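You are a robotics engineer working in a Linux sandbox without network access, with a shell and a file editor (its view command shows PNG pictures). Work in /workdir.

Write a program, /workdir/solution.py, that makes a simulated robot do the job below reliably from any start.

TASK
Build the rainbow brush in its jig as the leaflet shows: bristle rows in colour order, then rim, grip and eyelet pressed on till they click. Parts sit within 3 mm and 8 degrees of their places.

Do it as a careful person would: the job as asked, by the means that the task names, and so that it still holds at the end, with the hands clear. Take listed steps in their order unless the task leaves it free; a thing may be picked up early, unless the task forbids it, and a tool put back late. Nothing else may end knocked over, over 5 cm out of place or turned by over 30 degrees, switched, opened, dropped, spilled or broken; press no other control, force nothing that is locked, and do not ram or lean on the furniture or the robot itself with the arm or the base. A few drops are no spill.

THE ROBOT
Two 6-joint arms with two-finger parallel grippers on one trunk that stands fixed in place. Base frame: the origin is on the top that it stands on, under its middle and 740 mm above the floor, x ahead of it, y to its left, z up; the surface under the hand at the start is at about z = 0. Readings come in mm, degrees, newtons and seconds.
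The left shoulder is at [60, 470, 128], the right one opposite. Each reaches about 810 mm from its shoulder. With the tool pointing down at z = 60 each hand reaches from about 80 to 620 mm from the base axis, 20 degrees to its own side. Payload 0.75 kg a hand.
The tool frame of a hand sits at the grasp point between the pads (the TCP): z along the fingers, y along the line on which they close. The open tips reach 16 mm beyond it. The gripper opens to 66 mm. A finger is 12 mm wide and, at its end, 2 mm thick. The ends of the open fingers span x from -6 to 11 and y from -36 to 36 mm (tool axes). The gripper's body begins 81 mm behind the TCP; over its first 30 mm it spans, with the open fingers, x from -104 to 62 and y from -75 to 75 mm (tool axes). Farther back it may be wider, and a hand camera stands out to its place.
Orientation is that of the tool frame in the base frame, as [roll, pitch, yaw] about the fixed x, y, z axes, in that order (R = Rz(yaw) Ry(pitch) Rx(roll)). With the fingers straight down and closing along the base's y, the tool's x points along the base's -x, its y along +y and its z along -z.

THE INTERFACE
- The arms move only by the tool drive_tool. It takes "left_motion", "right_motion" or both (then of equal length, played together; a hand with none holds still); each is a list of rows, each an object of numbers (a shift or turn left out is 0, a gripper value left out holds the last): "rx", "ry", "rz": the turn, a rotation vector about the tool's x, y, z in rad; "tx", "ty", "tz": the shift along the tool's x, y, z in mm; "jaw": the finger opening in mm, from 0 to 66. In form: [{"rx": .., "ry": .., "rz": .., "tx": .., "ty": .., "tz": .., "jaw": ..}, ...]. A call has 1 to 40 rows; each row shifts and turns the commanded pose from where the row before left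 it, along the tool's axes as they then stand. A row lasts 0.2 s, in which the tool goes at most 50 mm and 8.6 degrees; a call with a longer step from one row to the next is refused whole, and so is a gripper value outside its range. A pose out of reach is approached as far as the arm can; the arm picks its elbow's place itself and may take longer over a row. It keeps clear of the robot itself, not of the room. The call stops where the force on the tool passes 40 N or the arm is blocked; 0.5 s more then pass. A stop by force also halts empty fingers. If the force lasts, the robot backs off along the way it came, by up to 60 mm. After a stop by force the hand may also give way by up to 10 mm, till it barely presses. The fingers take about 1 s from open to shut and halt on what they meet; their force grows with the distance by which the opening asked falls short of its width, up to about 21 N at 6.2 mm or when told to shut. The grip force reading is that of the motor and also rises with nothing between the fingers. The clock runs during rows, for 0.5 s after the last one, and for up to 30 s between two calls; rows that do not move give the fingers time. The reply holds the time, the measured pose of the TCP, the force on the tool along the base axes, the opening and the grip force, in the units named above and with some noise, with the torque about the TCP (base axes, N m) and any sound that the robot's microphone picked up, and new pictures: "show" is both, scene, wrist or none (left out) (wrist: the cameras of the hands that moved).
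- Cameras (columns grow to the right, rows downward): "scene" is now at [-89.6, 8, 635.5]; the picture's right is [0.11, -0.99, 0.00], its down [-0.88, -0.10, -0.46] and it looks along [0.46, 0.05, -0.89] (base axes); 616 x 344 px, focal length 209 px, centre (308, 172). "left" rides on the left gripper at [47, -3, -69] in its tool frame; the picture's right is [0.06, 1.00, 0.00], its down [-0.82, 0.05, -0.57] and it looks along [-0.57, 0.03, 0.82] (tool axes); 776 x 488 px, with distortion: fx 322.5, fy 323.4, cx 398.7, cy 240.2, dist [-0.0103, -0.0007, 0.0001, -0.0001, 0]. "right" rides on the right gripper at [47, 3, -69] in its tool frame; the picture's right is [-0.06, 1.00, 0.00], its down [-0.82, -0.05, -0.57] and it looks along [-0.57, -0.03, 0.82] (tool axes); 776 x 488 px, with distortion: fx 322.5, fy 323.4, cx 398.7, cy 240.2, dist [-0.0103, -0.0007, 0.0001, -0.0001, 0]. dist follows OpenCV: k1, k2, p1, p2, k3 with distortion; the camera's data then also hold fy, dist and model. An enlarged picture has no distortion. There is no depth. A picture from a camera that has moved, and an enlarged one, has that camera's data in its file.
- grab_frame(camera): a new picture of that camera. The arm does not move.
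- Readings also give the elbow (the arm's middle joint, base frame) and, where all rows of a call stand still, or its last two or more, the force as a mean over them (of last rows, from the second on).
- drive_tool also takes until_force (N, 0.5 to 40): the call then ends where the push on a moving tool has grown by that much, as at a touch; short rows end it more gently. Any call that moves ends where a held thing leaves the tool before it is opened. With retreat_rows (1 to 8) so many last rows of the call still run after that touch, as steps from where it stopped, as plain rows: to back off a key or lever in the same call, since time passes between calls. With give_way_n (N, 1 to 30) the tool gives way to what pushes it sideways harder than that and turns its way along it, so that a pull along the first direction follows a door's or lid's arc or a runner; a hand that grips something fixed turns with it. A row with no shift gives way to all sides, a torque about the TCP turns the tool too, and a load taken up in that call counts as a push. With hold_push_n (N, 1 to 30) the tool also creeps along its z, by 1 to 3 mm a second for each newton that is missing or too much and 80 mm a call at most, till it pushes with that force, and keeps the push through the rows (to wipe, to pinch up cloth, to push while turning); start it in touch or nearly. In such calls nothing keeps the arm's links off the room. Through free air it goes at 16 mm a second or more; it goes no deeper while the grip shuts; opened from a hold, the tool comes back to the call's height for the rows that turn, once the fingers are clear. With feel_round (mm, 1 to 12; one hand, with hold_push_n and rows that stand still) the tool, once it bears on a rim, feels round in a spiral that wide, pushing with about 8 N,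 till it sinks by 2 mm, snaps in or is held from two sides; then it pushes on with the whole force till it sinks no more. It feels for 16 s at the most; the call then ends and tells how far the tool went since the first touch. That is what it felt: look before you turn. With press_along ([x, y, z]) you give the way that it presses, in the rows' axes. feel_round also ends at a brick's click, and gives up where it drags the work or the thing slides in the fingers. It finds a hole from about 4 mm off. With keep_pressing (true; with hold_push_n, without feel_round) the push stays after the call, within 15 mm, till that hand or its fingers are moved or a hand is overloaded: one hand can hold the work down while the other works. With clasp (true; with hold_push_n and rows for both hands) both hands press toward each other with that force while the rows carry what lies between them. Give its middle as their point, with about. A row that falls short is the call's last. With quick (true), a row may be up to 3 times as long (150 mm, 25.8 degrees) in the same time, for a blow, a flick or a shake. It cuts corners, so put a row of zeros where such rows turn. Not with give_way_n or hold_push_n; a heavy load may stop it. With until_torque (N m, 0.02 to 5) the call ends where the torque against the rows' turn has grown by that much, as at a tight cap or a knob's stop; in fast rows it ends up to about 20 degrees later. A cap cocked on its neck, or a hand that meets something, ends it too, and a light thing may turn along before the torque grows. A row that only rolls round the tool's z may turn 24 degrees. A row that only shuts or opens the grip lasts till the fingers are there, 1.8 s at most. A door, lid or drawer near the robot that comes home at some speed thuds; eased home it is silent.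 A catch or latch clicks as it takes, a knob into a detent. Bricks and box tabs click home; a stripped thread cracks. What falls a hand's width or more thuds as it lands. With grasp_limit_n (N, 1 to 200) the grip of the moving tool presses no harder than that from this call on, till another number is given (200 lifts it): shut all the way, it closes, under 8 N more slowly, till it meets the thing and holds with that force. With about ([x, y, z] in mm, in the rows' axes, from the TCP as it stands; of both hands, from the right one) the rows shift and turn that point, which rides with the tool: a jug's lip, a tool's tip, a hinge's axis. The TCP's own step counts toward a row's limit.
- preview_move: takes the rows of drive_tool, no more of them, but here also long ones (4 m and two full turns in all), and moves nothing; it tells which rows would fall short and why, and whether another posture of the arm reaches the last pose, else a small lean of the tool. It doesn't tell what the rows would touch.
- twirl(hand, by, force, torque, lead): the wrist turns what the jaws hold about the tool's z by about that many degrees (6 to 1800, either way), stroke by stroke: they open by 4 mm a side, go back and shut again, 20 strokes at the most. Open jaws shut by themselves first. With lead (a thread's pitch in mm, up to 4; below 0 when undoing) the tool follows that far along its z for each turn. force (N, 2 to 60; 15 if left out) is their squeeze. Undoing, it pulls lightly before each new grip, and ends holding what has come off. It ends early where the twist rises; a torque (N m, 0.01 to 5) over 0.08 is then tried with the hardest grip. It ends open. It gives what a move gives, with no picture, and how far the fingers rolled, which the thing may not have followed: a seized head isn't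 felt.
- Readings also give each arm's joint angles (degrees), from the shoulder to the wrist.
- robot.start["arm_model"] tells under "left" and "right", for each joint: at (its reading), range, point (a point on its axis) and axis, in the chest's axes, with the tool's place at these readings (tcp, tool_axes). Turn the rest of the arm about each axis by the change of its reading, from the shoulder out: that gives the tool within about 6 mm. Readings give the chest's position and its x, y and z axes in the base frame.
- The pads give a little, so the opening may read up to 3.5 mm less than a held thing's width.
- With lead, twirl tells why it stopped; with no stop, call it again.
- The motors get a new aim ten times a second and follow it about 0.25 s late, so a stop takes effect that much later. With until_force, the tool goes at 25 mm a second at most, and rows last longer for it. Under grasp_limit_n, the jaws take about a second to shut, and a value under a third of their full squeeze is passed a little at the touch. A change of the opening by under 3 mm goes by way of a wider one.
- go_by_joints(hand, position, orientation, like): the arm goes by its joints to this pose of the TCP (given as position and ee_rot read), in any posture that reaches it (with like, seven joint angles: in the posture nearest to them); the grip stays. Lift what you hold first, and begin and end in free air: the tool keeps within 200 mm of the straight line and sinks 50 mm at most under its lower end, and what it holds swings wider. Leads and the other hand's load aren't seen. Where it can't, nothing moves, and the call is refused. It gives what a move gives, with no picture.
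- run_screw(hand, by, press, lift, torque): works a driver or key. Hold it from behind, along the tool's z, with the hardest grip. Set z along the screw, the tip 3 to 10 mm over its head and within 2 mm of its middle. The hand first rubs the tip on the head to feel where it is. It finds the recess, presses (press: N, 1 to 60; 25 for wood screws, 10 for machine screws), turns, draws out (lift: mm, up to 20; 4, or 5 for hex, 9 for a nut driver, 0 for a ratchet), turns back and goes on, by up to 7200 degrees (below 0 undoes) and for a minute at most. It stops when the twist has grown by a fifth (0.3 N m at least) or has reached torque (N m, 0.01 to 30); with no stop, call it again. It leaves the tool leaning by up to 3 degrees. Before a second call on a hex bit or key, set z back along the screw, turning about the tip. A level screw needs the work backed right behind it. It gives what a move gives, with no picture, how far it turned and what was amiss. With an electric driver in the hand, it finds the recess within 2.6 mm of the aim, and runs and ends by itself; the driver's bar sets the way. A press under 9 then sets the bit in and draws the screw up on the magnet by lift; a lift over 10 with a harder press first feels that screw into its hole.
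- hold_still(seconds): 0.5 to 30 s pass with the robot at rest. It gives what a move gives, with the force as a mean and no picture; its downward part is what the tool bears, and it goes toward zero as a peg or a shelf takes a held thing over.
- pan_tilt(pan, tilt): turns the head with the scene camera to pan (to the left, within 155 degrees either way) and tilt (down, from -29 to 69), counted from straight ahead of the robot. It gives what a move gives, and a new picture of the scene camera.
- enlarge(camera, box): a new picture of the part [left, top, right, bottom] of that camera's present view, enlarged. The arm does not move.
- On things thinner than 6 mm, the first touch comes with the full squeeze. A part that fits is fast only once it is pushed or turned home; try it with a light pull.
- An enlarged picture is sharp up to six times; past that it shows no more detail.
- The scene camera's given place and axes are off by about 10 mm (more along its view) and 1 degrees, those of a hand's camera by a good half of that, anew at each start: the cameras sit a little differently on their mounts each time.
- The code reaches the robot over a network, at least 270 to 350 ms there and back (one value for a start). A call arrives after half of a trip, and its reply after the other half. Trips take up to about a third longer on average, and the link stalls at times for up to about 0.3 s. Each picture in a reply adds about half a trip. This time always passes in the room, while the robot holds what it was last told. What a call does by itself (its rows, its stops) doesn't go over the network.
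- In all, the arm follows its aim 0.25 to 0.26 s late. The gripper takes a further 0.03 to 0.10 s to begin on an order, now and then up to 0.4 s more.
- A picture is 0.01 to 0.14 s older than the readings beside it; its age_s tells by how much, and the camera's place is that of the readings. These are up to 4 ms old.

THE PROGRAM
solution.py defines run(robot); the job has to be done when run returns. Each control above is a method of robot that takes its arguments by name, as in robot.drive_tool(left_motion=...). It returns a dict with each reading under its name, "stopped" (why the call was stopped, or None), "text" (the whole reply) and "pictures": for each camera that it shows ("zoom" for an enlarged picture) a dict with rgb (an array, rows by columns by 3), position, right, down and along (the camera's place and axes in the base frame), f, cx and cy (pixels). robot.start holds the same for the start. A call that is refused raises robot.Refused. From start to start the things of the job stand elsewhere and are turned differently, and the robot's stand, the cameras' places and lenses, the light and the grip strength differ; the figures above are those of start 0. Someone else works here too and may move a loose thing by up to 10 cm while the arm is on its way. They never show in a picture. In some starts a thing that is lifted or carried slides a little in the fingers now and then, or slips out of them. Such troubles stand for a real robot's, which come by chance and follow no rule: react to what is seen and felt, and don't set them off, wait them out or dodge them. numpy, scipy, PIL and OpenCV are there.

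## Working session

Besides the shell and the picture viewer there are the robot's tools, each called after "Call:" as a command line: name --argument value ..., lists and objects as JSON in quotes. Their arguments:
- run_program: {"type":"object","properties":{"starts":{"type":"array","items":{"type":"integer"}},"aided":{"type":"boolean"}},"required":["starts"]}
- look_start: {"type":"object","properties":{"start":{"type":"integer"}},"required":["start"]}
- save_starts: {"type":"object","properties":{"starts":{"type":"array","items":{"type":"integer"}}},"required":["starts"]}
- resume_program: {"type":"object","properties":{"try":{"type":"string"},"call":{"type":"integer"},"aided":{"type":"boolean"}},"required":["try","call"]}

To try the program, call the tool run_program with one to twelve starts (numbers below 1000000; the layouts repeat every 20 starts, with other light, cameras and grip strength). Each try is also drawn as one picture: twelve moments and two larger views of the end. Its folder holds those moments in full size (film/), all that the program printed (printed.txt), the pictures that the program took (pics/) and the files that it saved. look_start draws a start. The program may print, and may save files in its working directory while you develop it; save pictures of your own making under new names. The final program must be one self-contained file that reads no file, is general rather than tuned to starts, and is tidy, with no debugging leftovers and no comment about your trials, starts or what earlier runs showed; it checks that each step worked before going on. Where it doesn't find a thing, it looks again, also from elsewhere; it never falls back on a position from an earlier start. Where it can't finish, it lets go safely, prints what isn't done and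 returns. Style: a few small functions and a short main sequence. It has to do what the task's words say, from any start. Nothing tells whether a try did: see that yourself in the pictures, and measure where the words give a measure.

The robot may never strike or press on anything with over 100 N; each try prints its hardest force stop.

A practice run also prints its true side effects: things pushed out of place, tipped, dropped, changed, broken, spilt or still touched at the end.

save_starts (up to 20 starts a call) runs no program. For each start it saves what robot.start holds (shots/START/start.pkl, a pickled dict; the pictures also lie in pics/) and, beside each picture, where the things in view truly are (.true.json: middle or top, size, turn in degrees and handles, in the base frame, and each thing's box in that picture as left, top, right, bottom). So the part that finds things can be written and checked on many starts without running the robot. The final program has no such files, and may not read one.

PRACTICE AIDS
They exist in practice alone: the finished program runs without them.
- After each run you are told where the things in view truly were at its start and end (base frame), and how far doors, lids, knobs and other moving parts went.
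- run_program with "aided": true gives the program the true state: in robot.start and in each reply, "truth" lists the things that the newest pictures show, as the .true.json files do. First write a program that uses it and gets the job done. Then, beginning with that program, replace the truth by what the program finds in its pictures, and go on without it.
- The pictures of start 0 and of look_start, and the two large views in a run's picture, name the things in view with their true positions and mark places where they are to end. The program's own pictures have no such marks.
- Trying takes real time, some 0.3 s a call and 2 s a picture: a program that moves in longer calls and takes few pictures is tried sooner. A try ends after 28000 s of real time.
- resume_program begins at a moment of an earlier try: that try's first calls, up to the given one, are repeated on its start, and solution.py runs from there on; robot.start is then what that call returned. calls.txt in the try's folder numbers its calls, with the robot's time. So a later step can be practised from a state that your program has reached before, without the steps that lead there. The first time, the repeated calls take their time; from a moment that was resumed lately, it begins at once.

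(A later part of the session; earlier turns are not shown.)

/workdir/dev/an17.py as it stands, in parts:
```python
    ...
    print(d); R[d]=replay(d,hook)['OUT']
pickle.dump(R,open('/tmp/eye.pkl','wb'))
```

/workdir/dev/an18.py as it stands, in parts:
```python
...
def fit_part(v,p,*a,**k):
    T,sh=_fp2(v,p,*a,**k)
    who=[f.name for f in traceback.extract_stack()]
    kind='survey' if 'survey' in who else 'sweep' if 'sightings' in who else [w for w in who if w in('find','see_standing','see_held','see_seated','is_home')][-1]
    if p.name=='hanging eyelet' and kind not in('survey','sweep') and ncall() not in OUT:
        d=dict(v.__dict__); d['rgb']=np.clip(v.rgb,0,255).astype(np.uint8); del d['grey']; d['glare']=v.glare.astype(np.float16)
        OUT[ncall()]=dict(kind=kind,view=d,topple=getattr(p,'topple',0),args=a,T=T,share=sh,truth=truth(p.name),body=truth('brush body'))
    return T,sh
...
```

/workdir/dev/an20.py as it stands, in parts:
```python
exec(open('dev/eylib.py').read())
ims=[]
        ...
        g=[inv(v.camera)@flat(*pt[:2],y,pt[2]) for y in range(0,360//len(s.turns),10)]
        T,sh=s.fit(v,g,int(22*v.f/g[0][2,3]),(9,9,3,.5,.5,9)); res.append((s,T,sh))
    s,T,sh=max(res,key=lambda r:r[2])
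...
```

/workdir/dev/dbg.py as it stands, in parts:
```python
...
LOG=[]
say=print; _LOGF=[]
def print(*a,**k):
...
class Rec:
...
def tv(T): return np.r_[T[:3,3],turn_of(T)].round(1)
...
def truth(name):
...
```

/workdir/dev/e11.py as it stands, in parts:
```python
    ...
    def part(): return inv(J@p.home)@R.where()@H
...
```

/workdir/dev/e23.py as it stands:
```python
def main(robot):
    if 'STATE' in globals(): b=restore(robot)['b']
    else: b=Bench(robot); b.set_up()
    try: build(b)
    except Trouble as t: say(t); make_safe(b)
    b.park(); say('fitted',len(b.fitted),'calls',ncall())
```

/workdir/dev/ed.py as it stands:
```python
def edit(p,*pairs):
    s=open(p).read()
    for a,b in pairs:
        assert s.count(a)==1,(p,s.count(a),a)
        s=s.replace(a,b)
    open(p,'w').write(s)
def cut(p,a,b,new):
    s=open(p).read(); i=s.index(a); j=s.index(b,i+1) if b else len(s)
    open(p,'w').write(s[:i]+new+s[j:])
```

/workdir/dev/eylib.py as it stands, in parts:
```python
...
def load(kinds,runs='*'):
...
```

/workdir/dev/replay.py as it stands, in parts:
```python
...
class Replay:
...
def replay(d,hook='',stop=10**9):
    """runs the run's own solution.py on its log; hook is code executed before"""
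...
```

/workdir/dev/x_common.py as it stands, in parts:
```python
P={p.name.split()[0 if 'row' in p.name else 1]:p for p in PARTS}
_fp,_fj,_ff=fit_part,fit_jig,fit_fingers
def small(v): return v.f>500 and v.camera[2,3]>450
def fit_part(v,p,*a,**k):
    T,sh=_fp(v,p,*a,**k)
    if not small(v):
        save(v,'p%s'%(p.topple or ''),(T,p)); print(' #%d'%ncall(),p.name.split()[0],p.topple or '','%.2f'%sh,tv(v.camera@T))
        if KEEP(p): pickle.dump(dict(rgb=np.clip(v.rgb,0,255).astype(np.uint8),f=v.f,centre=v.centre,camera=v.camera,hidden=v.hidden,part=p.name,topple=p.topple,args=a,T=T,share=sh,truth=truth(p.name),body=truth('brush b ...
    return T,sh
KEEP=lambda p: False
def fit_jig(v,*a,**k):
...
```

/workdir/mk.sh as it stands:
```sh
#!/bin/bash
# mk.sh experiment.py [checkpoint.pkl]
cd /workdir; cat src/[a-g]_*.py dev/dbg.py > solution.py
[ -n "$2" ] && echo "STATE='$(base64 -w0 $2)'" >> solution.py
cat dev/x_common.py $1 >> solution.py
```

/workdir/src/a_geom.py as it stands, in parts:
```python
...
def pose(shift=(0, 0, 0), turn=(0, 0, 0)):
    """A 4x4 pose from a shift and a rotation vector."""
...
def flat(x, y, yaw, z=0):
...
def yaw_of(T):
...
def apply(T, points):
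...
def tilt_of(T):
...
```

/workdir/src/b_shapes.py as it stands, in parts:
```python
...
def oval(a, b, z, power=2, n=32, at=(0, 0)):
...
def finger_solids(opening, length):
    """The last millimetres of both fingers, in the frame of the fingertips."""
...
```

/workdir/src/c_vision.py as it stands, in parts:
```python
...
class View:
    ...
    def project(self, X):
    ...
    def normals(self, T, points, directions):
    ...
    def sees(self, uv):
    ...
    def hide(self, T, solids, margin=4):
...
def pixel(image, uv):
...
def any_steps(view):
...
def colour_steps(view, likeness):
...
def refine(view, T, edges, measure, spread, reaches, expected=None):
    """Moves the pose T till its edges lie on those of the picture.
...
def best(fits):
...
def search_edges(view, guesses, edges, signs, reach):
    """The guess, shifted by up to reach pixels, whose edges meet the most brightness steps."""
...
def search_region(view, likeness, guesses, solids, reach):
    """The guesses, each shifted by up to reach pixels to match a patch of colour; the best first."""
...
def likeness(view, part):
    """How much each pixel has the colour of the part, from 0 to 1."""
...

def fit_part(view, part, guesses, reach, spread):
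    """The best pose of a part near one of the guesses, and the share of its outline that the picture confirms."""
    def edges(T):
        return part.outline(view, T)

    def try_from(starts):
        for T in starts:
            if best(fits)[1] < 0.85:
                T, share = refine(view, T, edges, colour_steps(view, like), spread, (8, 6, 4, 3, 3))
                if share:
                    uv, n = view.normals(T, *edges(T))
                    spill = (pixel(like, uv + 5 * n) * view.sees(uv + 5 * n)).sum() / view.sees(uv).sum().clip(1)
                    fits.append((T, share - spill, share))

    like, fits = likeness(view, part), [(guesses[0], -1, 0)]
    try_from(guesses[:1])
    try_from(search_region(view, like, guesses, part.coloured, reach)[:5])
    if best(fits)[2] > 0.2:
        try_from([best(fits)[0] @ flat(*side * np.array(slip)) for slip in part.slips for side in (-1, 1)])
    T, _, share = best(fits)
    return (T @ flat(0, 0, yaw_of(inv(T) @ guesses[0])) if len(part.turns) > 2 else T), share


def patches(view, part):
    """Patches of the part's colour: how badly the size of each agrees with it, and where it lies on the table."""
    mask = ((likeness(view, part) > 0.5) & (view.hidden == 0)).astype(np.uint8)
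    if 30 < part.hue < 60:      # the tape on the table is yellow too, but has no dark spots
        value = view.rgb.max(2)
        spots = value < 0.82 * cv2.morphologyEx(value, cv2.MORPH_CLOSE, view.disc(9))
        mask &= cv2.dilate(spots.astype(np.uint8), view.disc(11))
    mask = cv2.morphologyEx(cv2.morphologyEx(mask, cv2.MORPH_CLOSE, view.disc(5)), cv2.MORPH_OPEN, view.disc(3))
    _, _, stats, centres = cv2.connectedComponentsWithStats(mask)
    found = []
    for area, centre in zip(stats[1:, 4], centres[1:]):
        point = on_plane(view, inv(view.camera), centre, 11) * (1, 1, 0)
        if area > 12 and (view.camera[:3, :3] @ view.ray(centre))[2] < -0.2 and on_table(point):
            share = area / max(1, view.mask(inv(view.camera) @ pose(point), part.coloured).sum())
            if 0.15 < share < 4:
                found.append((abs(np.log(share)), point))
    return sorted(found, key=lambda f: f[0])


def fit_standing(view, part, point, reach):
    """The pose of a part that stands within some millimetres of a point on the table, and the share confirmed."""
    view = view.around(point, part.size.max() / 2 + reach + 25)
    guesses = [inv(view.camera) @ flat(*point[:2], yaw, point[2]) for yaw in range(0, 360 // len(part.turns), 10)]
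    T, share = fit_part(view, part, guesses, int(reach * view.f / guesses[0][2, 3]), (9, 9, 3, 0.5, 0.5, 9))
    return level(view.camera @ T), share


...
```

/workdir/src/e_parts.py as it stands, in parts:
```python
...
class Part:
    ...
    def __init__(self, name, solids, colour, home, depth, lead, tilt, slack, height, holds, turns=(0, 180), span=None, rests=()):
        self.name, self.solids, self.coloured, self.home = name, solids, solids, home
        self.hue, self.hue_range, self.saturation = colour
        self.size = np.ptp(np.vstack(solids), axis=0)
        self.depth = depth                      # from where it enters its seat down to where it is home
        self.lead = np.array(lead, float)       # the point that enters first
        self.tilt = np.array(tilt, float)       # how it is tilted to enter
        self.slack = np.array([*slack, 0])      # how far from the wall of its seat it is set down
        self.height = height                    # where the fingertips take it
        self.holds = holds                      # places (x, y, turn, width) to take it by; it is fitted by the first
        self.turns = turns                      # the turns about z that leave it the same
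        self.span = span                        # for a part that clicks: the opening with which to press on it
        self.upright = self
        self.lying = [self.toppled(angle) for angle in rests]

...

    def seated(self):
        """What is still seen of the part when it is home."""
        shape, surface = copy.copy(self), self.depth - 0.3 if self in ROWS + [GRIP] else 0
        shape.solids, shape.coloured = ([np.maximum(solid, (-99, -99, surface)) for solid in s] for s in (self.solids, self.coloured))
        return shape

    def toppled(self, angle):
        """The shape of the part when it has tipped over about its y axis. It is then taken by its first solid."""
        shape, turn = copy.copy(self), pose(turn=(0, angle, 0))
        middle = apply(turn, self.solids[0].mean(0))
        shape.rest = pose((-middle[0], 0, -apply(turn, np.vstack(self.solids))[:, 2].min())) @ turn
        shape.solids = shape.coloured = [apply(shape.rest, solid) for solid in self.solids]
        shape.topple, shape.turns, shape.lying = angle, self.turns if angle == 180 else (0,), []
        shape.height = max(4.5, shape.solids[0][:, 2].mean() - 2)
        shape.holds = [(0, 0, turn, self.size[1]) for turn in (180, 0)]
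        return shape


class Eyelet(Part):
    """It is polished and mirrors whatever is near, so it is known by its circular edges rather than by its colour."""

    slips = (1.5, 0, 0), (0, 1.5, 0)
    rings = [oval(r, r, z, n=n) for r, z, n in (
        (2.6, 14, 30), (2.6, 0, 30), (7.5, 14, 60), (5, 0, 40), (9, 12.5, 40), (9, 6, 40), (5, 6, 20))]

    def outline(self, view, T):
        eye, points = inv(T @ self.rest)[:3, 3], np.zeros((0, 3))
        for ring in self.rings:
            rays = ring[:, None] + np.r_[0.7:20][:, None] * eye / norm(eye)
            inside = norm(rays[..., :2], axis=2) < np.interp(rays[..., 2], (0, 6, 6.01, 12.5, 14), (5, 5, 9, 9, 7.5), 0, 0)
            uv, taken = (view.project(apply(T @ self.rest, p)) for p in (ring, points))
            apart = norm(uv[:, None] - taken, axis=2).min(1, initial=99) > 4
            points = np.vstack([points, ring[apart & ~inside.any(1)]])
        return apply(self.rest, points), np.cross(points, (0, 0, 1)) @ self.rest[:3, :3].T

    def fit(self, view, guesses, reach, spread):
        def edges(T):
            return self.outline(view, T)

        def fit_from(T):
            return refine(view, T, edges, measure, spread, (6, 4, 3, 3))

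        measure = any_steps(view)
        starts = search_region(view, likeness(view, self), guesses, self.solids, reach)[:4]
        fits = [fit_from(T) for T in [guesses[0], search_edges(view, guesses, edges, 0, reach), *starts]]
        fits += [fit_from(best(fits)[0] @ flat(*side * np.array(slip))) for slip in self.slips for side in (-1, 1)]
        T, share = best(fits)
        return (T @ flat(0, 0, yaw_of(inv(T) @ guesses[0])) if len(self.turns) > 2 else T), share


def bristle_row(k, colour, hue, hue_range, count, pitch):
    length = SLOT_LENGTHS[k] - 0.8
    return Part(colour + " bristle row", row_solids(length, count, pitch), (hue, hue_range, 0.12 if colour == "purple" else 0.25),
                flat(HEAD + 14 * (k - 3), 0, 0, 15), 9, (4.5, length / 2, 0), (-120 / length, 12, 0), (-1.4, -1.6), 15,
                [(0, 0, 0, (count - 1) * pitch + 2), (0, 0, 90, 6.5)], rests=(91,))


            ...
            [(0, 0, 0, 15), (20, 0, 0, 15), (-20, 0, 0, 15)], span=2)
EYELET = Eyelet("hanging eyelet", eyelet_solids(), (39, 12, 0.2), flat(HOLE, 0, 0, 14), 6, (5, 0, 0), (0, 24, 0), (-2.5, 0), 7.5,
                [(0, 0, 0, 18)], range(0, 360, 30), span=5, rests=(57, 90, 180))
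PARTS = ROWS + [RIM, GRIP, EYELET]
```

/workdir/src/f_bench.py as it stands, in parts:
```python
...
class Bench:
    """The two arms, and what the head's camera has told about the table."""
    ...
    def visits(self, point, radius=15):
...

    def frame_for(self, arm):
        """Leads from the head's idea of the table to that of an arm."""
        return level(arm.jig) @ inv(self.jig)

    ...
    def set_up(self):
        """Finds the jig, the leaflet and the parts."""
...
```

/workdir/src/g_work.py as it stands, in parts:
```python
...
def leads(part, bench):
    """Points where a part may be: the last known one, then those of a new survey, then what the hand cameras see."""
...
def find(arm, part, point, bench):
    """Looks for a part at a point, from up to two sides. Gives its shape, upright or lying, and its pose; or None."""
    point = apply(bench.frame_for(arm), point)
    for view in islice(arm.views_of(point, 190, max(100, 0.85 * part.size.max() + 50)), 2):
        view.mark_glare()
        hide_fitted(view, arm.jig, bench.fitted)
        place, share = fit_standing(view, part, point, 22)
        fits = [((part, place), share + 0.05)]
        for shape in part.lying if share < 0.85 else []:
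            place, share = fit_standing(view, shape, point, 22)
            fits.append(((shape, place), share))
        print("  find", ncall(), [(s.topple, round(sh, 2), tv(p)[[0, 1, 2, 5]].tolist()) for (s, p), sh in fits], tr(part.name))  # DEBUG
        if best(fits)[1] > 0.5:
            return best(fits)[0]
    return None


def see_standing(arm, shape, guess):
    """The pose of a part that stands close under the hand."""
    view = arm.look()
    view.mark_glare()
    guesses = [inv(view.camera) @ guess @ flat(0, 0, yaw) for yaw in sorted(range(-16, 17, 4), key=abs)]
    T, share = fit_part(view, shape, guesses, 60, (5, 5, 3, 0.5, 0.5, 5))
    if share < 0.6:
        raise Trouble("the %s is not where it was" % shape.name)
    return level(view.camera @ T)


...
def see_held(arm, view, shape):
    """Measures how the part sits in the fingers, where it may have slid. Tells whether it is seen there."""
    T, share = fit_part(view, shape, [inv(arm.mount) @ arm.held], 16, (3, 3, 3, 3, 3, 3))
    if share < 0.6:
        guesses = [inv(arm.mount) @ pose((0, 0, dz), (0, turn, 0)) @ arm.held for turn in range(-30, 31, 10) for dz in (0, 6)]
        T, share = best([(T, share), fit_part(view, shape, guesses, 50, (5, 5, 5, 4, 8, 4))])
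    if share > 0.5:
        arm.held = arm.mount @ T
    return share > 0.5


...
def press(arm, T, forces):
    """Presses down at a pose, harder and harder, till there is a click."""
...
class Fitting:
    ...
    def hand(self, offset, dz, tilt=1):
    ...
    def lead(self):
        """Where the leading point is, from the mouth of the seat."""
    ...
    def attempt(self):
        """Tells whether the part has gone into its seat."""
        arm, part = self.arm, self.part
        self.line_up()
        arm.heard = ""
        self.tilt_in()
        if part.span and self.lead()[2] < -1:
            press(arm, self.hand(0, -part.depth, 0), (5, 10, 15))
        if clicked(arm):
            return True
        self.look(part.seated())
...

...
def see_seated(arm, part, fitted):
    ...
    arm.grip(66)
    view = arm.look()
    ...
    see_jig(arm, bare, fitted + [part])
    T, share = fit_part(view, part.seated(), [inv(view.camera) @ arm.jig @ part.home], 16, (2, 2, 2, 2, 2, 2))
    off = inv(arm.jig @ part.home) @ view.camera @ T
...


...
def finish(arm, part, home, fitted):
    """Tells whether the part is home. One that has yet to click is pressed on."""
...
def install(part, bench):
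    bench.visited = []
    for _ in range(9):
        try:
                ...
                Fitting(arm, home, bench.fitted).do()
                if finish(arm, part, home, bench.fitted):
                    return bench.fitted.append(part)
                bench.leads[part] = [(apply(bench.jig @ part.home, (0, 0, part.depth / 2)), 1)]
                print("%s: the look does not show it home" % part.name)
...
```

View /workdir/v/a.jpg

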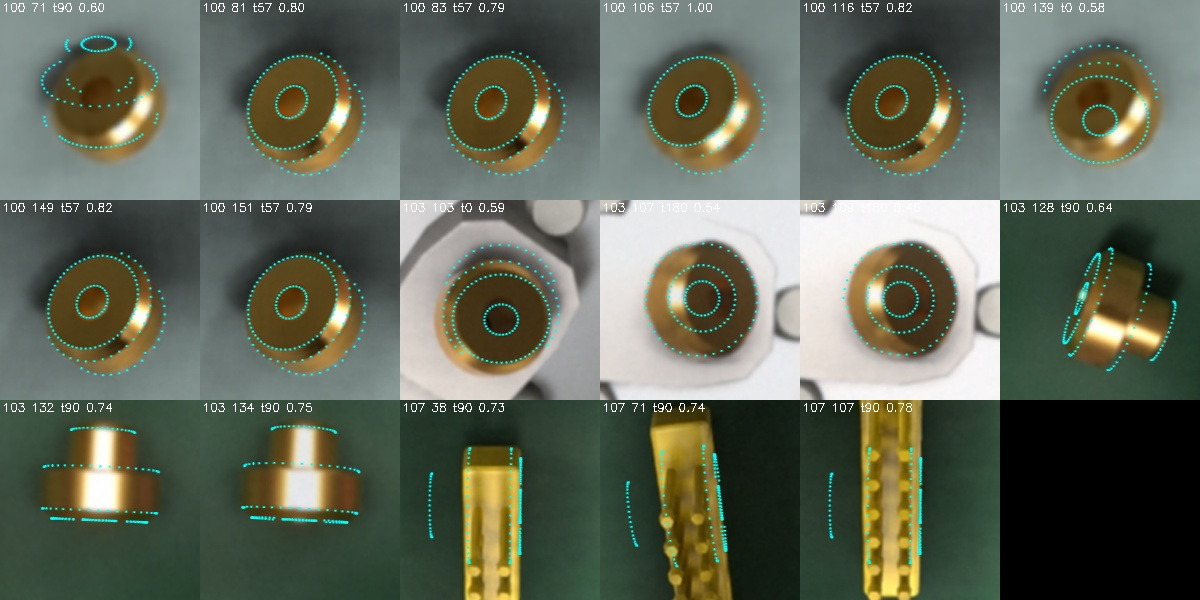

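```bash
cd /workdir && python3 - <<'E'
exec(open('dev/ed.py').read())
cut('src/e_parts.py','class Eyelet(Part):','def bristle_row','''class Eyelet(Part):
    """It is polished and mirrors whatever is near, so it is known by its edges rather than by its colour."""

    slips = (1.5, 0, 0), (0, 1.5, 0)
    rings = [oval(r, r, z, n=n) for r, z, n in (
        (2.6, 14, 30), (2.6, 0, 30), (7.5, 14, 60), (5, 0, 40), (9, 12.5, 40), (9, 6, 40), (5, 6, 20))]

    def outline(self, view, T):
        eye, points, directions = inv(T @ self.rest)[:3, 3], np.zeros((0, 3)), np.zeros((0, 3))
        across = np.cross(eye, (0, 0, 1)) / norm(eye[:2])
        sides = np.array([side * across * (5 if z < 6 else 9) + (0, 0, z) for side in (-1, 1) for z in np.r_[0.8:12:0.7]])
        for edge, along in [(ring, np.cross(ring, (0, 0, 1))) for ring in self.rings] + [(sides, 0 * sides + (0, 0, 1))]:
            rays = edge[:, None] + np.r_[0.7:20][:, None] * eye / norm(eye)
            inside = norm(rays[..., :2], axis=2) < np.interp(rays[..., 2], (0, 6, 6.01, 12.5, 14), (5, 5, 9, 9, 7.5), 0, 0)
            uv, taken = (view.project(apply(T @ self.rest, p)) for p in (edge, points))
            new = (norm(uv[:, None] - taken, axis=2).min(1, initial=99) > 4) & ~inside.any(1)
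            points, directions = np.vstack([points, edge[new]]), np.vstack([directions, along[new]])
        return apply(self.rest, points), directions @ self.rest[:3, :3].T

    def fit(self, view, guesses, reach, spread):
        def edges(T):
            return self.outline(view, T)

        def fit_from(T):
            return refine(view, T, edges, measure, spread, (6, 4, 3, 3))

        measure, like = any_steps(view), likeness(view, self)
        starts = [T for k in range(0, len(guesses), 3) for T in (
            search_edges(view, guesses[k:k + 3], edges, 0, reach), *search_region(view, like, guesses[k:k + 3], self.solids, reach)[:1])]
        fits = [fit_from(T) for T in guesses[:1] + starts]
        fits += [fit_from(best(fits)[0] @ flat(*side * np.array(slip))) for slip in self.slips for side in (-1, 1)]
        T, share = best(fits)
        return (T @ flat(0, 0, yaw_of(inv(T) @ guesses[0])) if len(self.turns) > 2 else T), share


''')
edit('src/e_parts.py',('rests=(57, 90, 180)','rests=(32, 57, 90, 180)'))
E
sed -i 's/(9,9,3,.5,.5,9)/(9,9,3,.5,2 if s.topple else .5,9)/' dev/an20.py; python3 dev/an20.py | grep -v "true 0\|stand old" | cut -c1-140
cat > dev/an21.py <<'E'
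exec(open('dev/eylib.py').read())
R=pickle.load(open('/tmp/eye.pkl','rb')); old={}
for d,l in R.items():
    for k,vd,mount,h0,h,j0,j,t,tilt in l: old[d[5:].replace('_start','/')+' %d'%k]=(mount,h0,h,j,t,tilt)
E=[]
for n,v,d in load(['see_held'],'040*'):
    if n not in old: continue
    mount,h0,h,j,t,tilt=old[n]; T,sh=EYELET.fit(v,[inv(mount)@h0],16,(3,)*6)
    def err(T):
        W=v.camera@T; c=apply(W,(0,0,7)); ray=c-v.camera[:3,3]; ray/=norm(ray); e=c-apply(j,(0,0,16))-j[:3,:3]@t
        return e@ray,tilt_of(inv(j)@W)-tilt
    a,b=err(inv(mount)@h),err(T); E.append([*a,*b,sh,tilt>18])
    if sh<0.75 or abs(b[0]-1.5)>2: print(n,'old %.2f ray %.1f tilt %.0f'%(d['share'],*a),'| new %.2f ray %.1f tilt %.0f'%(sh,*b),tilt)
E=np.array(E)
for m in (0,1): print(m,E[E[:,5]==m].mean(0),E[E[:,5]==m].std(0))
E
python3 dev/an21.py
```

```text
039/100 48 see_ true None old 0.11 [(0, 0.13), (32, 0.21), (57, 0.48), (90, 0.2), (180, 0.12)] z -1.8 2.6s
039/100 71 find true 58 old 0.68 [(0, 0.59), (32, 0.69), (57, 1.0), (90, 0.63), (180, 0.54)] z -3.4 1.5s
039/100 81 see_ true 58 old 0.62 [(0, 0.48), (32, 0.5), (57, 0.8), (90, 0.46), (180, 0.44)] z -2.7 2.7s
039/100 83 see_ true 58 old 0.60 [(0, 0.5), (32, 0.63), (57, 0.79), (90, 0.46), (180, 0.43)] z -2.4 2.5s
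039/100 106 find true 58 old 0.69 [(0, 0.58), (32, 0.82), (57, 1.0), (90, 0.67), (180, 0.53)] z -3.4 1.5s
039/100 116 see_ true 58 old 0.58 [(0, 0.48), (32, 0.57), (57, 0.81), (90, 0.46), (180, 0.44)] z -2.5 2.7s
039/100 139 find true 58 old 0.76 [(0, 0.58), (32, 0.81), (57, 0.98), (90, 0.6), (180, 0.54)] z -3.2 1.5s
039/100 149 see_ true 58 old 0.65 [(0, 0.46), (32, 0.52), (57, 0.82), (90, 0.5), (180, 0.41)] z -2.9 2.4s
039/100 151 see_ true 58 old 0.66 [(0, 0.5), (32, 0.56), (57, 0.78), (90, 0.46), (180, 0.5)] z -2.6 2.5s
040/103 103 find true 37 old 0.63 [(0, 0.59), (32, 0.82), (57, 0.48), (90, 0.4), (180, 0.4)] z 14.2 2.8s
040/103 107 see_ true 37 old 0.61 [(0, 0.4), (32, 0.74), (57, 0.48), (90, 0.46), (180, 0.53)] z 11.9 2.2s
040/103 109 see_ true 37 old 0.61 [(0, 0.41), (32, 0.68), (57, 0.44), (90, 0.51), (180, 0.45)] z 12.2 1.9s
040/103 128 find true 90 old 0.40 [(0, 0.33), (32, 0.38), (57, 0.37), (90, 0.68), (180, 0.28)] z -1.3 2.2s
040/103 132 see_ true 90 old 0.79 [(0, 0.31), (32, 0.36), (57, 0.38), (90, 0.82), (180, 0.33)] z -5.7 1.7s
040/103 134 see_ true 90 old 0.73 [(0, 0.32), (32, 0.39), (57, 0.44), (90, 0.74), (180, 0.34)] z -5.5 1.8s
040/107 38 find true None old 0.26 [(0, 0.33), (32, 0.31), (57, 0.4), (90, 0.73), (180, 0.34)] z 1.1 2.6s
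040/107 42 find true None old 0.28 [(0, 0.4), (32, 0.5), (57, 0.5), (90, 0.56), (180, 0.48)] z 1.4 2.4s
040/107 71 find true None old 0.33 [(0, 0.37), (32, 0.4), (57, 0.43), (90, 0.75), (180, 0.39)] z 3.3 2.5s
040/107 75 find true None old 0.48 [(0, 0.47), (32, 0.46), (57, 0.65), (90, 0.47), (180, 0.46)] z -1.4 2.6s
040/107 107 find true None old 0.24 [(0, 0.33), (32, 0.32), (57, 0.39), (90, 0.72), (180, 0.38)] z -0.9 2.5s
040/107 111 find true None old 0.32 [(0, 0.44), (32, 0.41), (57, 0.56), (90, 0.62), (180, 0.41)] z -1.1 2.8s
040/107 121 find true None old 0.48 [(0, 0.5), (32, 0.48), (57, 0.48), (90, 0.57), (180, 0.47)] z 0.3 2.6s
040/100 55 old 0.81 ray -1.1 tilt -1 | new 0.08 ray -2.1 tilt 0 24
040/100 56 old 0.81 ray 0.8 tilt -1 | new 0.13 ray -1.1 tilt -2 24
040/100 58 old 0.84 ray 1.7 tilt -4 | new 0.08 ray -0.5 tilt -1 25
040/100 60 old 0.81 ray 2.7 tilt -4 | new 0.12 ray 1.4 tilt -4 28
040/100 67 old 0.69 ray 2.7 tilt -9 | new 0.20 ray 1.2 tilt -8 9
040/102 104 old 0.84 ray 1.3 tilt -1 | new 0.09 ray -1.2 tilt -0 24
040/102 105 old 0.86 ray 1.7 tilt -1 | new 0.05 ray 0.6 tilt -1 24
040/102 107 old 0.88 ray 1.3 tilt 1 | new 0.15 ray 1.0 tilt -0 24
040/102 109 old 0.95 ray 2.0 tilt 2 | new 0.08 ray 1.1 tilt 1 23
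040/102 116 old 0.65 ray 4.8 tilt -18 | new 0.12 ray 4.6 tilt -18 19
040/103 53 old 0.94 ray -2.3 tilt -2 | new 0.09 ray -3.1 tilt -0 24
040/103 54 old 0.95 ray -2.0 tilt -2 | new 0.17 ray -3.7 tilt -2 24
040/103 56 old 0.88 ray 2.4 tilt -3 | new 0.17 ray -2.6 tilt -2 26
040/103 58 old 0.84 ray 3.3 tilt -1 | new 0.07 ray 1.5 tilt -3 27
040/103 65 old 0.11 ray 6.4 tilt 5 | new 0.50 ray 4.9 tilt -4 5
040/103 179 old 0.86 ray 6.1 tilt -1 | new 0.10 ray -0.2 tilt 0 24
040/103 180 old 0.85 ray 4.3 tilt 1 | new 0.03 ray 5.2 tilt -1 24
040/103 182 old 0.97 ray 2.3 tilt 1 | new 0.08 ray 2.5 tilt 1 23
040/103 184 old 0.98 ray 2.9 tilt 1 | new 0.05 ray 2.0 tilt 1 23
040/103 191 old 0.70 ray 2.6 tilt -6 | new 0.20 ray 1.6 tilt -7 8
040/105 56 old 0.93 ray 1.3 tilt 1 | new 0.10 ray 0.2 tilt 0 24
040/105 57 old 0.96 ray 1.4 tilt 2 | new 0.05 ray 0.6 tilt 1 24
040/105 59 old 0.87 ray 1.0 tilt 3 | new 0.28 ray 2.9 tilt 2 22
040/107 168 old 0.88 ray 2.0 tilt -3 | new 0.12 ray -3.2 tilt 0 24
040/107 169 old 0.90 ray 1.3 tilt -4 | new 0.04 ray 0.6 tilt -3 24
040/107 171 old 0.88 ray 2.7 tilt -4 | new 0.18 ray -2.0 tilt -5 29
040/107 178 old 0.85 ray 1.0 tilt -5 | new 0.15 ray 1.2 tilt -6 6
040/107 181 old 0.87 ray 0.6 tilt -5 | new 0.14 ray -1.0 tilt -5 6
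040/107 183 old 0.91 ray 3.0 tilt -2 | new 0.01 ray 0.9 tilt -3 27
040/107 185 old 0.83 ray 3.2 tilt -2 | new 0.03 ray 2.5 tilt -3 27
040/107 192 old 0.87 ray 1.4 tilt -2 | new 0.03 ray 3.6 tilt -3 4
040/107 195 old 0.82 ray 1.2 tilt -1 | new 0.15 ray -0.8 tilt -2 4
040/107 197 old 0.89 ray 3.0 tilt -4 | new 0.29 ray 0.0 tilt -5 29
040/107 199 old 0.87 ray 3.0 tilt -3 | new 0.14 ray 1.5 tilt -4 28
040/107 206 old 0.85 ray 1.3 tilt -2 | new 0.13 ray 1.7 tilt -3 4
040/107 209 old 0.81 ray 1.1 tilt -1 | new 0.14 ray -0.4 tilt -2 4
040/107 211 old 0.87 ray 1.8 tilt -5 | new 0.11 ray 0.2 tilt -5 29
040/107 218 old 0.78 ray -0.8 tilt -13 | new 0.16 ray -0.1 tilt -14 14
040/109 56 old 0.85 ray 0.8 tilt -2 | new 0.18 ray 0.6 tilt -1 25
040/109 57 old 0.85 ray 0.8 tilt -2 | new 0.13 ray -0.3 tilt -1 25
040/109 59 old 0.85 ray 0.7 tilt -2 | new 0.22 ray 2.5 tilt -2 26
040/109 66 old 0.82 ray -0.2 tilt -5 | new 0.06 ray -0.9 tilt -7 7
040/111 61 old 0.97 ray 1.1 tilt 2 | new 0.06 ray -0.5 tilt -0 24
040/111 62 old 0.98 ray 1.1 tilt 2 | new 0.07 ray -0.0 tilt 2 24
040/111 64 old 0.89 ray 0.7 tilt 3 | new 0.23 ray 2.7 tilt 2 22
040/113 160 old 0.90 ray 1.4 tilt 0 | new 0.10 ray -1.1 tilt -0 24
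040/113 161 old 0.92 ray 1.5 tilt 2 | new 0.06 ray 0.6 tilt 1 24
040/113 163 old 0.75 ray 3.5 tilt 0 | new 0.28 ray 4.1 tilt 1 23
040/113 170 old 0.71 ray 2.6 tilt -2 | new 0.09 ray 3.0 tilt -2 3
040/113 173 old 0.80 ray 2.9 tilt -1 | new 0.11 ray 1.5 tilt -2 3
040/113 175 old 0.88 ray 2.0 tilt 4 | new 0.18 ray 4.9 tilt 5 19
040/113 182 old 0.63 ray 2.9 tilt -14 | new 0.18 ray 2.4 tilt -14 15
0 [ 1.85 -4.36  1.29 -5.47  0.16  0.  ] [1.69 4.88 1.75 3.93 0.11 0.  ]
1 [ 1.83 -1.24  0.61 -1.3   0.12  1.  ] [1.6  3.55 2.16 3.49 0.07 0.  ]
```

```bash
cd /workdir && python3 - <<'E'
exec(open('dev/ed.py').read())
edit('src/e_parts.py',('''        return apply(self.rest, points), directions @ self.rest[:3, :3].T
''','''        even = np.unique(view.project(apply(T @ self.rest, points)) // 3, return_index=True, axis=0)[1]
        return apply(self.rest, points[even]), directions[even] @ self.rest[:3, :3].T
'''),('np.r_[0.8:12:0.7]','np.r_[0.8:12:0.4]'))
edit('dev/an21.py',("T,sh=EYELET.fit","v.hidden[:]=0; v.hide(inv(mount),finger_solids(16.6,60)); T,sh=EYELET.fit"))
E
python3 dev/an20.py | grep -v "true 0\|stand old\|039/100 1" | cut -c1-140;  python3 dev/an21.py
```

```text
039/100 48 see_ true None old 0.11 [(0, 0.12), (32, 0.19), (57, 0.28), (90, 0.19), (180, 0.13)] z -0.3 2.6s
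039/100 71 find true 58 old 0.68 [(0, 0.6), (32, 0.66), (57, 0.9), (90, 0.62), (180, 0.4)] z -2.3 1.6s
039/100 81 see_ true 58 old 0.62 [(0, 0.46), (32, 0.58), (57, 0.82), (90, 0.46), (180, 0.43)] z -2.5 2.4s
039/100 83 see_ true 58 old 0.60 [(0, 0.47), (32, 0.63), (57, 0.8), (90, 0.47), (180, 0.44)] z -2.4 2.5s
040/103 103 find true 37 old 0.63 [(0, 0.59), (32, 0.84), (57, 0.49), (90, 0.41), (180, 0.41)] z 14.0 2.7s
040/103 107 see_ true 37 old 0.61 [(0, 0.36), (32, 0.73), (57, 0.44), (90, 0.45), (180, 0.56)] z 11.9 2.0s
040/103 109 see_ true 37 old 0.61 [(0, 0.4), (32, 0.66), (57, 0.49), (90, 0.51), (180, 0.46)] z 12.5 2.1s
040/103 128 find true 90 old 0.40 [(0, 0.35), (32, 0.38), (57, 0.35), (90, 0.72), (180, 0.29)] z -0.7 2.5s
040/103 132 see_ true 90 old 0.79 [(0, 0.32), (32, 0.35), (57, 0.35), (90, 0.75), (180, 0.39)] z -6.1 2.0s
040/103 134 see_ true 90 old 0.73 [(0, 0.31), (32, 0.39), (57, 0.42), (90, 0.72), (180, 0.33)] z -5.7 2.1s
040/107 38 find true None old 0.26 [(0, 0.33), (32, 0.34), (57, 0.35), (90, 0.6), (180, 0.31)] z 0.5 2.6s
040/107 42 find true None old 0.28 [(0, 0.37), (32, 0.5), (57, 0.53), (90, 0.45), (180, 0.45)] z -0.2 2.6s
040/107 71 find true None old 0.33 [(0, 0.37), (32, 0.4), (57, 0.47), (90, 0.63), (180, 0.38)] z 1.3 2.7s
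040/107 75 find true None old 0.48 [(0, 0.47), (32, 0.46), (57, 0.48), (90, 0.47), (180, 0.44)] z 0.1 2.5s
040/107 107 find true None old 0.24 [(0, 0.3), (32, 0.36), (57, 0.36), (90, 0.58), (180, 0.38)] z -0.9 2.6s
040/107 111 find true None old 0.32 [(0, 0.44), (32, 0.41), (57, 0.5), (90, 0.38), (180, 0.4)] z 0.5 2.9s
040/107 121 find true None old 0.48 [(0, 0.48), (32, 0.45), (57, 0.47), (90, 0.43), (180, 0.46)] z -0.3 2.6s
040/100 55 old 0.81 ray -1.1 tilt -1 | new 0.80 ray -2.5 tilt 0 24
040/100 56 old 0.81 ray 0.8 tilt -1 | new 0.80 ray -1.5 tilt 0 24
040/100 58 old 0.84 ray 1.7 tilt -4 | new 0.80 ray -0.8 tilt 0 25
040/100 60 old 0.81 ray 2.7 tilt -4 | new 0.82 ray -0.9 tilt -1 28
040/100 67 old 0.69 ray 2.7 tilt -9 | new 0.55 ray -1.3 tilt -8 9
040/102 116 old 0.65 ray 4.8 tilt -18 | new 0.47 ray 5.7 tilt -17 19
040/103 53 old 0.94 ray -2.3 tilt -2 | new 0.85 ray -0.6 tilt 0 24
040/103 54 old 0.95 ray -2.0 tilt -2 | new 0.86 ray -0.7 tilt 0 24
040/103 65 old 0.11 ray 6.4 tilt 5 | new 0.49 ray 7.6 tilt -3 5
040/103 191 old 0.70 ray 2.6 tilt -6 | new 0.77 ray -2.0 tilt -4 8
040/107 168 old 0.88 ray 2.0 tilt -3 | new 0.83 ray -1.3 tilt -0 24
040/107 169 old 0.90 ray 1.3 tilt -4 | new 0.81 ray -1.4 tilt -0 24
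040/107 171 old 0.88 ray 2.7 tilt -4 | new 0.87 ray -1.9 tilt -2 29
040/107 181 old 0.87 ray 0.6 tilt -5 | new 0.76 ray -1.5 tilt -1 6
040/107 183 old 0.91 ray 3.0 tilt -2 | new 0.85 ray -1.7 tilt -1 27
040/107 195 old 0.82 ray 1.2 tilt -1 | new 0.76 ray -1.0 tilt -0 4
040/107 197 old 0.89 ray 3.0 tilt -4 | new 0.86 ray -1.6 tilt -1 29
040/107 199 old 0.87 ray 3.0 tilt -3 | new 0.84 ray -1.0 tilt -0 28
040/107 209 old 0.81 ray 1.1 tilt -1 | new 0.77 ray -0.6 tilt 0 4
040/107 211 old 0.87 ray 1.8 tilt -5 | new 0.85 ray -1.0 tilt -0 29
040/107 218 old 0.78 ray -0.8 tilt -13 | new 0.66 ray 0.1 tilt -12 14
040/109 57 old 0.85 ray 0.8 tilt -2 | new 0.79 ray -0.9 tilt 3 25
040/109 59 old 0.85 ray 0.7 tilt -2 | new 0.77 ray -0.6 tilt 3 26
040/109 66 old 0.82 ray -0.2 tilt -5 | new 0.58 ray -0.3 tilt -6 7
040/111 61 old 0.97 ray 1.1 tilt 2 | new 0.82 ray -1.0 tilt 4 24
040/113 173 old 0.80 ray 2.9 tilt -1 | new 0.73 ray 1.6 tilt -2 3
040/113 182 old 0.63 ray 2.9 tilt -14 | new 0.57 ray 2.4 tilt -14 15
0 [ 1.85 -4.36  0.55 -3.64  0.7   0.  ] [1.69 4.88 2.33 4.54 0.11 0.  ]
1 [ 1.83 -1.24  0.08  1.44  0.86  1.  ] [1.6  3.55 1.49 3.71 0.08 0.  ]
```

```bash
cd /workdir && python3 - <<'E'
exec(open('dev/ed.py').read())
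s=open('src/c_vision.py').read()
i=s.index('def fit_part('); j=s.index('def patches(')
open('src/c_vision.py','w').write(s[:i]+s[j:])
edit('src/e_parts.py',('''    def seated(self):''','''    def fit(self, view, guesses, reach, spread):
        """The best pose near one of the guesses, and the share of the outline that the picture confirms."""
        def edges(T):
            return self.outline(view, T)

        def try_from(starts):
            for T in starts:
                if best(fits)[1] < 0.85:
                    T, share = refine(view, T, edges, colour_steps(view, like), spread, (8, 6, 4, 3, 3))
                    if share:
                        uv, n = view.normals(T, *edges(T))
                        spill = (pixel(like, uv + 5 * n) * view.sees(uv + 5 * n)).sum() / view.sees(uv).sum().clip(1)
                        fits.append((T, share - spill, share))

        like, fits = likeness(view, self), [(guesses[0], -1, 0)]
        try_from(guesses[:1])
        try_from(search_region(view, like, guesses, self.solids, reach)[:5])
        if best(fits)[2] > 0.2:
            try_from([best(fits)[0] @ flat(*side * np.array(slip)) for slip in self.slips for side in (-1, 1)])
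        return best(fits)[::2]

    def seated(self):'''),
 ("self.name, self.solids, self.coloured, self.home = name, solids, solids, home","self.name, self.solids, self.home = name, solids, home"),
 ("        shape.solids, shape.coloured = ([np.maximum(solid, (-99, -99, surface)) for solid in s] for s in (self.solids, self.coloured))","        shape.solids = [np.maximum(solid, (-99, -99, surface)) for solid in self.solids]"),
 ("shape.solids = shape.coloured = [","shape.solids = ["),
 ("(0, 24, 0), (-2.5, 0), 7.5","(0, 24, 0), (-3.2, 0), 7.5"))
edit('src/c_vision.py',("pose(point), part.coloured)","pose(point), part.solids)"),
 ("T, share = fit_part(view, part, guesses, int(reach * view.f / guesses[0][2, 3]), (9, 9, 3, 0.5, 0.5, 9))","T, share = part.fit(view, guesses, int(reach * view.f / guesses[0][2, 3]), (9, 9, 3, 0.5, 2 if part.topple else 0.5, 9))"))
edit('src/g_work.py',
 ("fit_part(view, shape, guesses, 60, (5, 5, 3, 0.5, 0.5, 5))","shape.fit(view, guesses, 60, (5, 5, 3, 0.5, 2 if shape.topple else 0.5, 5))"),
 ("fit_part(view, shape, [inv(arm.mount) @ arm.held], 16,","shape.fit(view, [inv(arm.mount) @ arm.held], 16,"),
 ("fit_part(view, shape, guesses, 50,","shape.fit(view, guesses, 50,"),
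 ("fit_part(view, part.seated(), [","part.seated().fit(view, ["),
 ("fits = [((part, place), share + 0.05)]","fits = [((part, place), share)]"),
 ("part.lying if share < 0.85 else []","part.lying if share < 0.75 else []"),
 ("fits.append(((shape, place), share))","fits.append(((shape, place), share - 0.12))"),
 ("if best(fits)[1] > 0.5:","if best(fits)[1] > 0.45:"),
 ("(s.topple, round(sh, 2), tv(p)[[0, 1, 2, 5]].tolist()) for (s, p), sh in fits]","'%d %.2f' % (s.topple, sh) for (s, p), sh in fits], tv(best(fits)[0][1])[[0, 1, 2, 5]]"),
 ("""    if share < 0.6:
        guesses = [inv(arm.mount) @ pose((0, 0, dz), (0, turn, 0)) @ arm.held for turn in range(-30, 31, 10) for dz in (0, 6)]""",
  """    if share < 0.65:
        guesses = [inv(arm.mount) @ pose((0, 0, dz), (0, turn, 0)) @ arm.held for turn in range(-40, 41, 10) for dz in (-3, 1, 6)]"""),
 ("press(arm, self.hand(0, -part.depth, 0), (5, 10, 15))","press(arm, self.hand(0, -part.depth, 0), (4, 8) if part is EYELET else (5, 10, 15))"),
)
edit('dev/x_common.py',("_fp,_fj,_ff=fit_part,fit_jig,fit_fingers","_fj=fit_jig; _FP={c:c.fit for c in(Part,Eyelet)}"),
 ("def fit_part(v,p,*a,**k):\n    T,sh=_fp(v,p,*a,**k)","def fit_part(p,v,*a,**k):\n    T,sh=_FP[type(p)](p,v,*a,**k)"),
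 ("KEEP=lambda","Part.fit=Eyelet.fit=fit_part\nKEEP=lambda"))
E
cat > dev/sv2.py <<'E'
exec(open('dev/lib.py').read()); exec(open('dev/replay.py').read())
import builtins; print=lambda *a,**k: None
for d in sys.argv[1:]:
    r=Replay(d); LOG.clear(); b=Bench(Rec(r)); t0=time.time()
    try: b.set_up()
    except (Done,AssertionError) as e: say(d,'cannot replay'); continue
    out=[]
    for p in PARTS:
        t=truth(p.name); L=b.leads[p]
        if not t: continue
        k=[i for i,(q,s) in enumerate(L) if norm(q[:2]-t['centre'][:2])<30]
        if k[:1]!=[0] or p is EYELET: out.append((p.name[:7],k[:1],[round(float(s),2) for q,s in L[:4]]))
    say(d[5:],'%.0fs'%(time.time()-t0),out)
E
ls -d runs/03[2-4]* | tr '\n' ' '; (python3 dev/sv2.py runs/040* > /tmp/o1 2>&1 & python3 dev/sv2.py runs/034* runs/036* >/tmp/o2 2>&1; wait); cat /tmp/o1 /tmp/o2
```

```text
runs/032_start1 runs/033_start1 runs/034_start103 runs/034_start106 runs/034_start108 runs/034_start109 runs/034_start111 runs/034_start113 040_start100 5s [('hanging', [1], [0.34, 0.29, 0.22, 0.22])]
040_start102 6s [('hanging', [0], [0.6, 0.36, 0.24, 0.22])]
040_start103 6s [('hanging', [0], [0.79, 0.58, 0.29, 0.21])]
040_start105 5s [('hanging', [0], [0.41, 0.25, 0.23, 0.05])]
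040_start107 5s [('hanging', [0], [0.49, 0.44, 0.25, 0.13])]
040_start109 5s [('hanging', [0], [0.48, 0.22, 0.11, -0.09])]
040_start111 6s [('hanging', [0], [0.57, 0.43, 0.29, 0.16])]
040_start113 7s [('hanging', [0], [0.83, 0.41, 0.37, 0.34])]
runs/034_start103 cannot replay
runs/034_start106 cannot replay
runs/034_start108 cannot replay
runs/034_start109 cannot replay
runs/034_start111 cannot replay
runs/034_start113 cannot replay
036_start101 6s [('hanging', [0], [0.32, 0.22, 0.17, 0.14])]
036_start104 5s [('hanging', [1], [0.56, 0.28, 0.27, 0.06])]
```

```bash
cd /workdir && python3 - <<'E'
exec(open('dev/ed.py').read())
edit('src/e_parts.py',("points)) // 3, return_index","points)) // (0.7 * view.f / norm(eye)), return_index"))
edit('src/g_work.py',("""                if finish(arm, part, home, bench.fitted):
                    return bench.fitted.append(part)
""","""                if finish(arm, part, home, bench.fitted):
                    return bench.tick_off(part)
"""),("    bench.visited = []\n",""))
edit('src/f_bench.py',("    def frame_for(self, arm):","""    def tick_off(self, part):
        \"\"\"Notes a part as fitted. What was seen where it stood was no other part.\"\"\"
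        self.fitted.append(part)
        self.leads = {other: [lead for lead in found if not self.visits(lead[0])] for other, found in self.leads.items()}
        self.visited = []

    def frame_for(self, arm):"""))
E
(python3 dev/sv2.py runs/040* > /tmp/o1 2>&1 & python3 dev/sv2.py runs/037_start1{00,02,09} runs/036* >/tmp/o2 2>&1; wait); cat /tmp/o1 /tmp/o2; ./mk.sh dev/e23.py
```

```text
040_start100 5s [('hanging', [0], [0.68, 0.56, 0.53, 0.38])]
040_start102 6s [('hanging', [0], [0.83, 0.48, 0.36, 0.32])]
040_start103 6s [('hanging', [0], [0.85, 0.64, 0.31, 0.3])]
040_start105 5s [('hanging', [0], [0.74, 0.5, 0.48, 0.42])]
040_start107 6s [('hanging', [0], [0.94, 0.86, 0.5, 0.5])]
040_start109 5s [('hanging', [0], [0.68, 0.61, 0.38, -0.05])]
040_start111 6s [('hanging', [0], [0.71, 0.68, 0.38, 0.2])]
040_start113 7s [('hanging', [0], [0.82, 0.58, 0.51, 0.31])]
037_start100 5s [('hanging', [0], [0.68, 0.56, 0.53, 0.38])]
037_start102 5s [('hanging', [0], [0.8, 0.43, 0.41, 0.32])]
037_start109 5s [('hanging', [0], [0.68, 0.59, 0.37, -0.02])]
036_start101 6s [('hanging', [0], [0.78, 0.73, 0.4, 0.39])]
036_start104 6s [('hanging', [0], [0.8, 0.7, 0.43, 0.2])]
```

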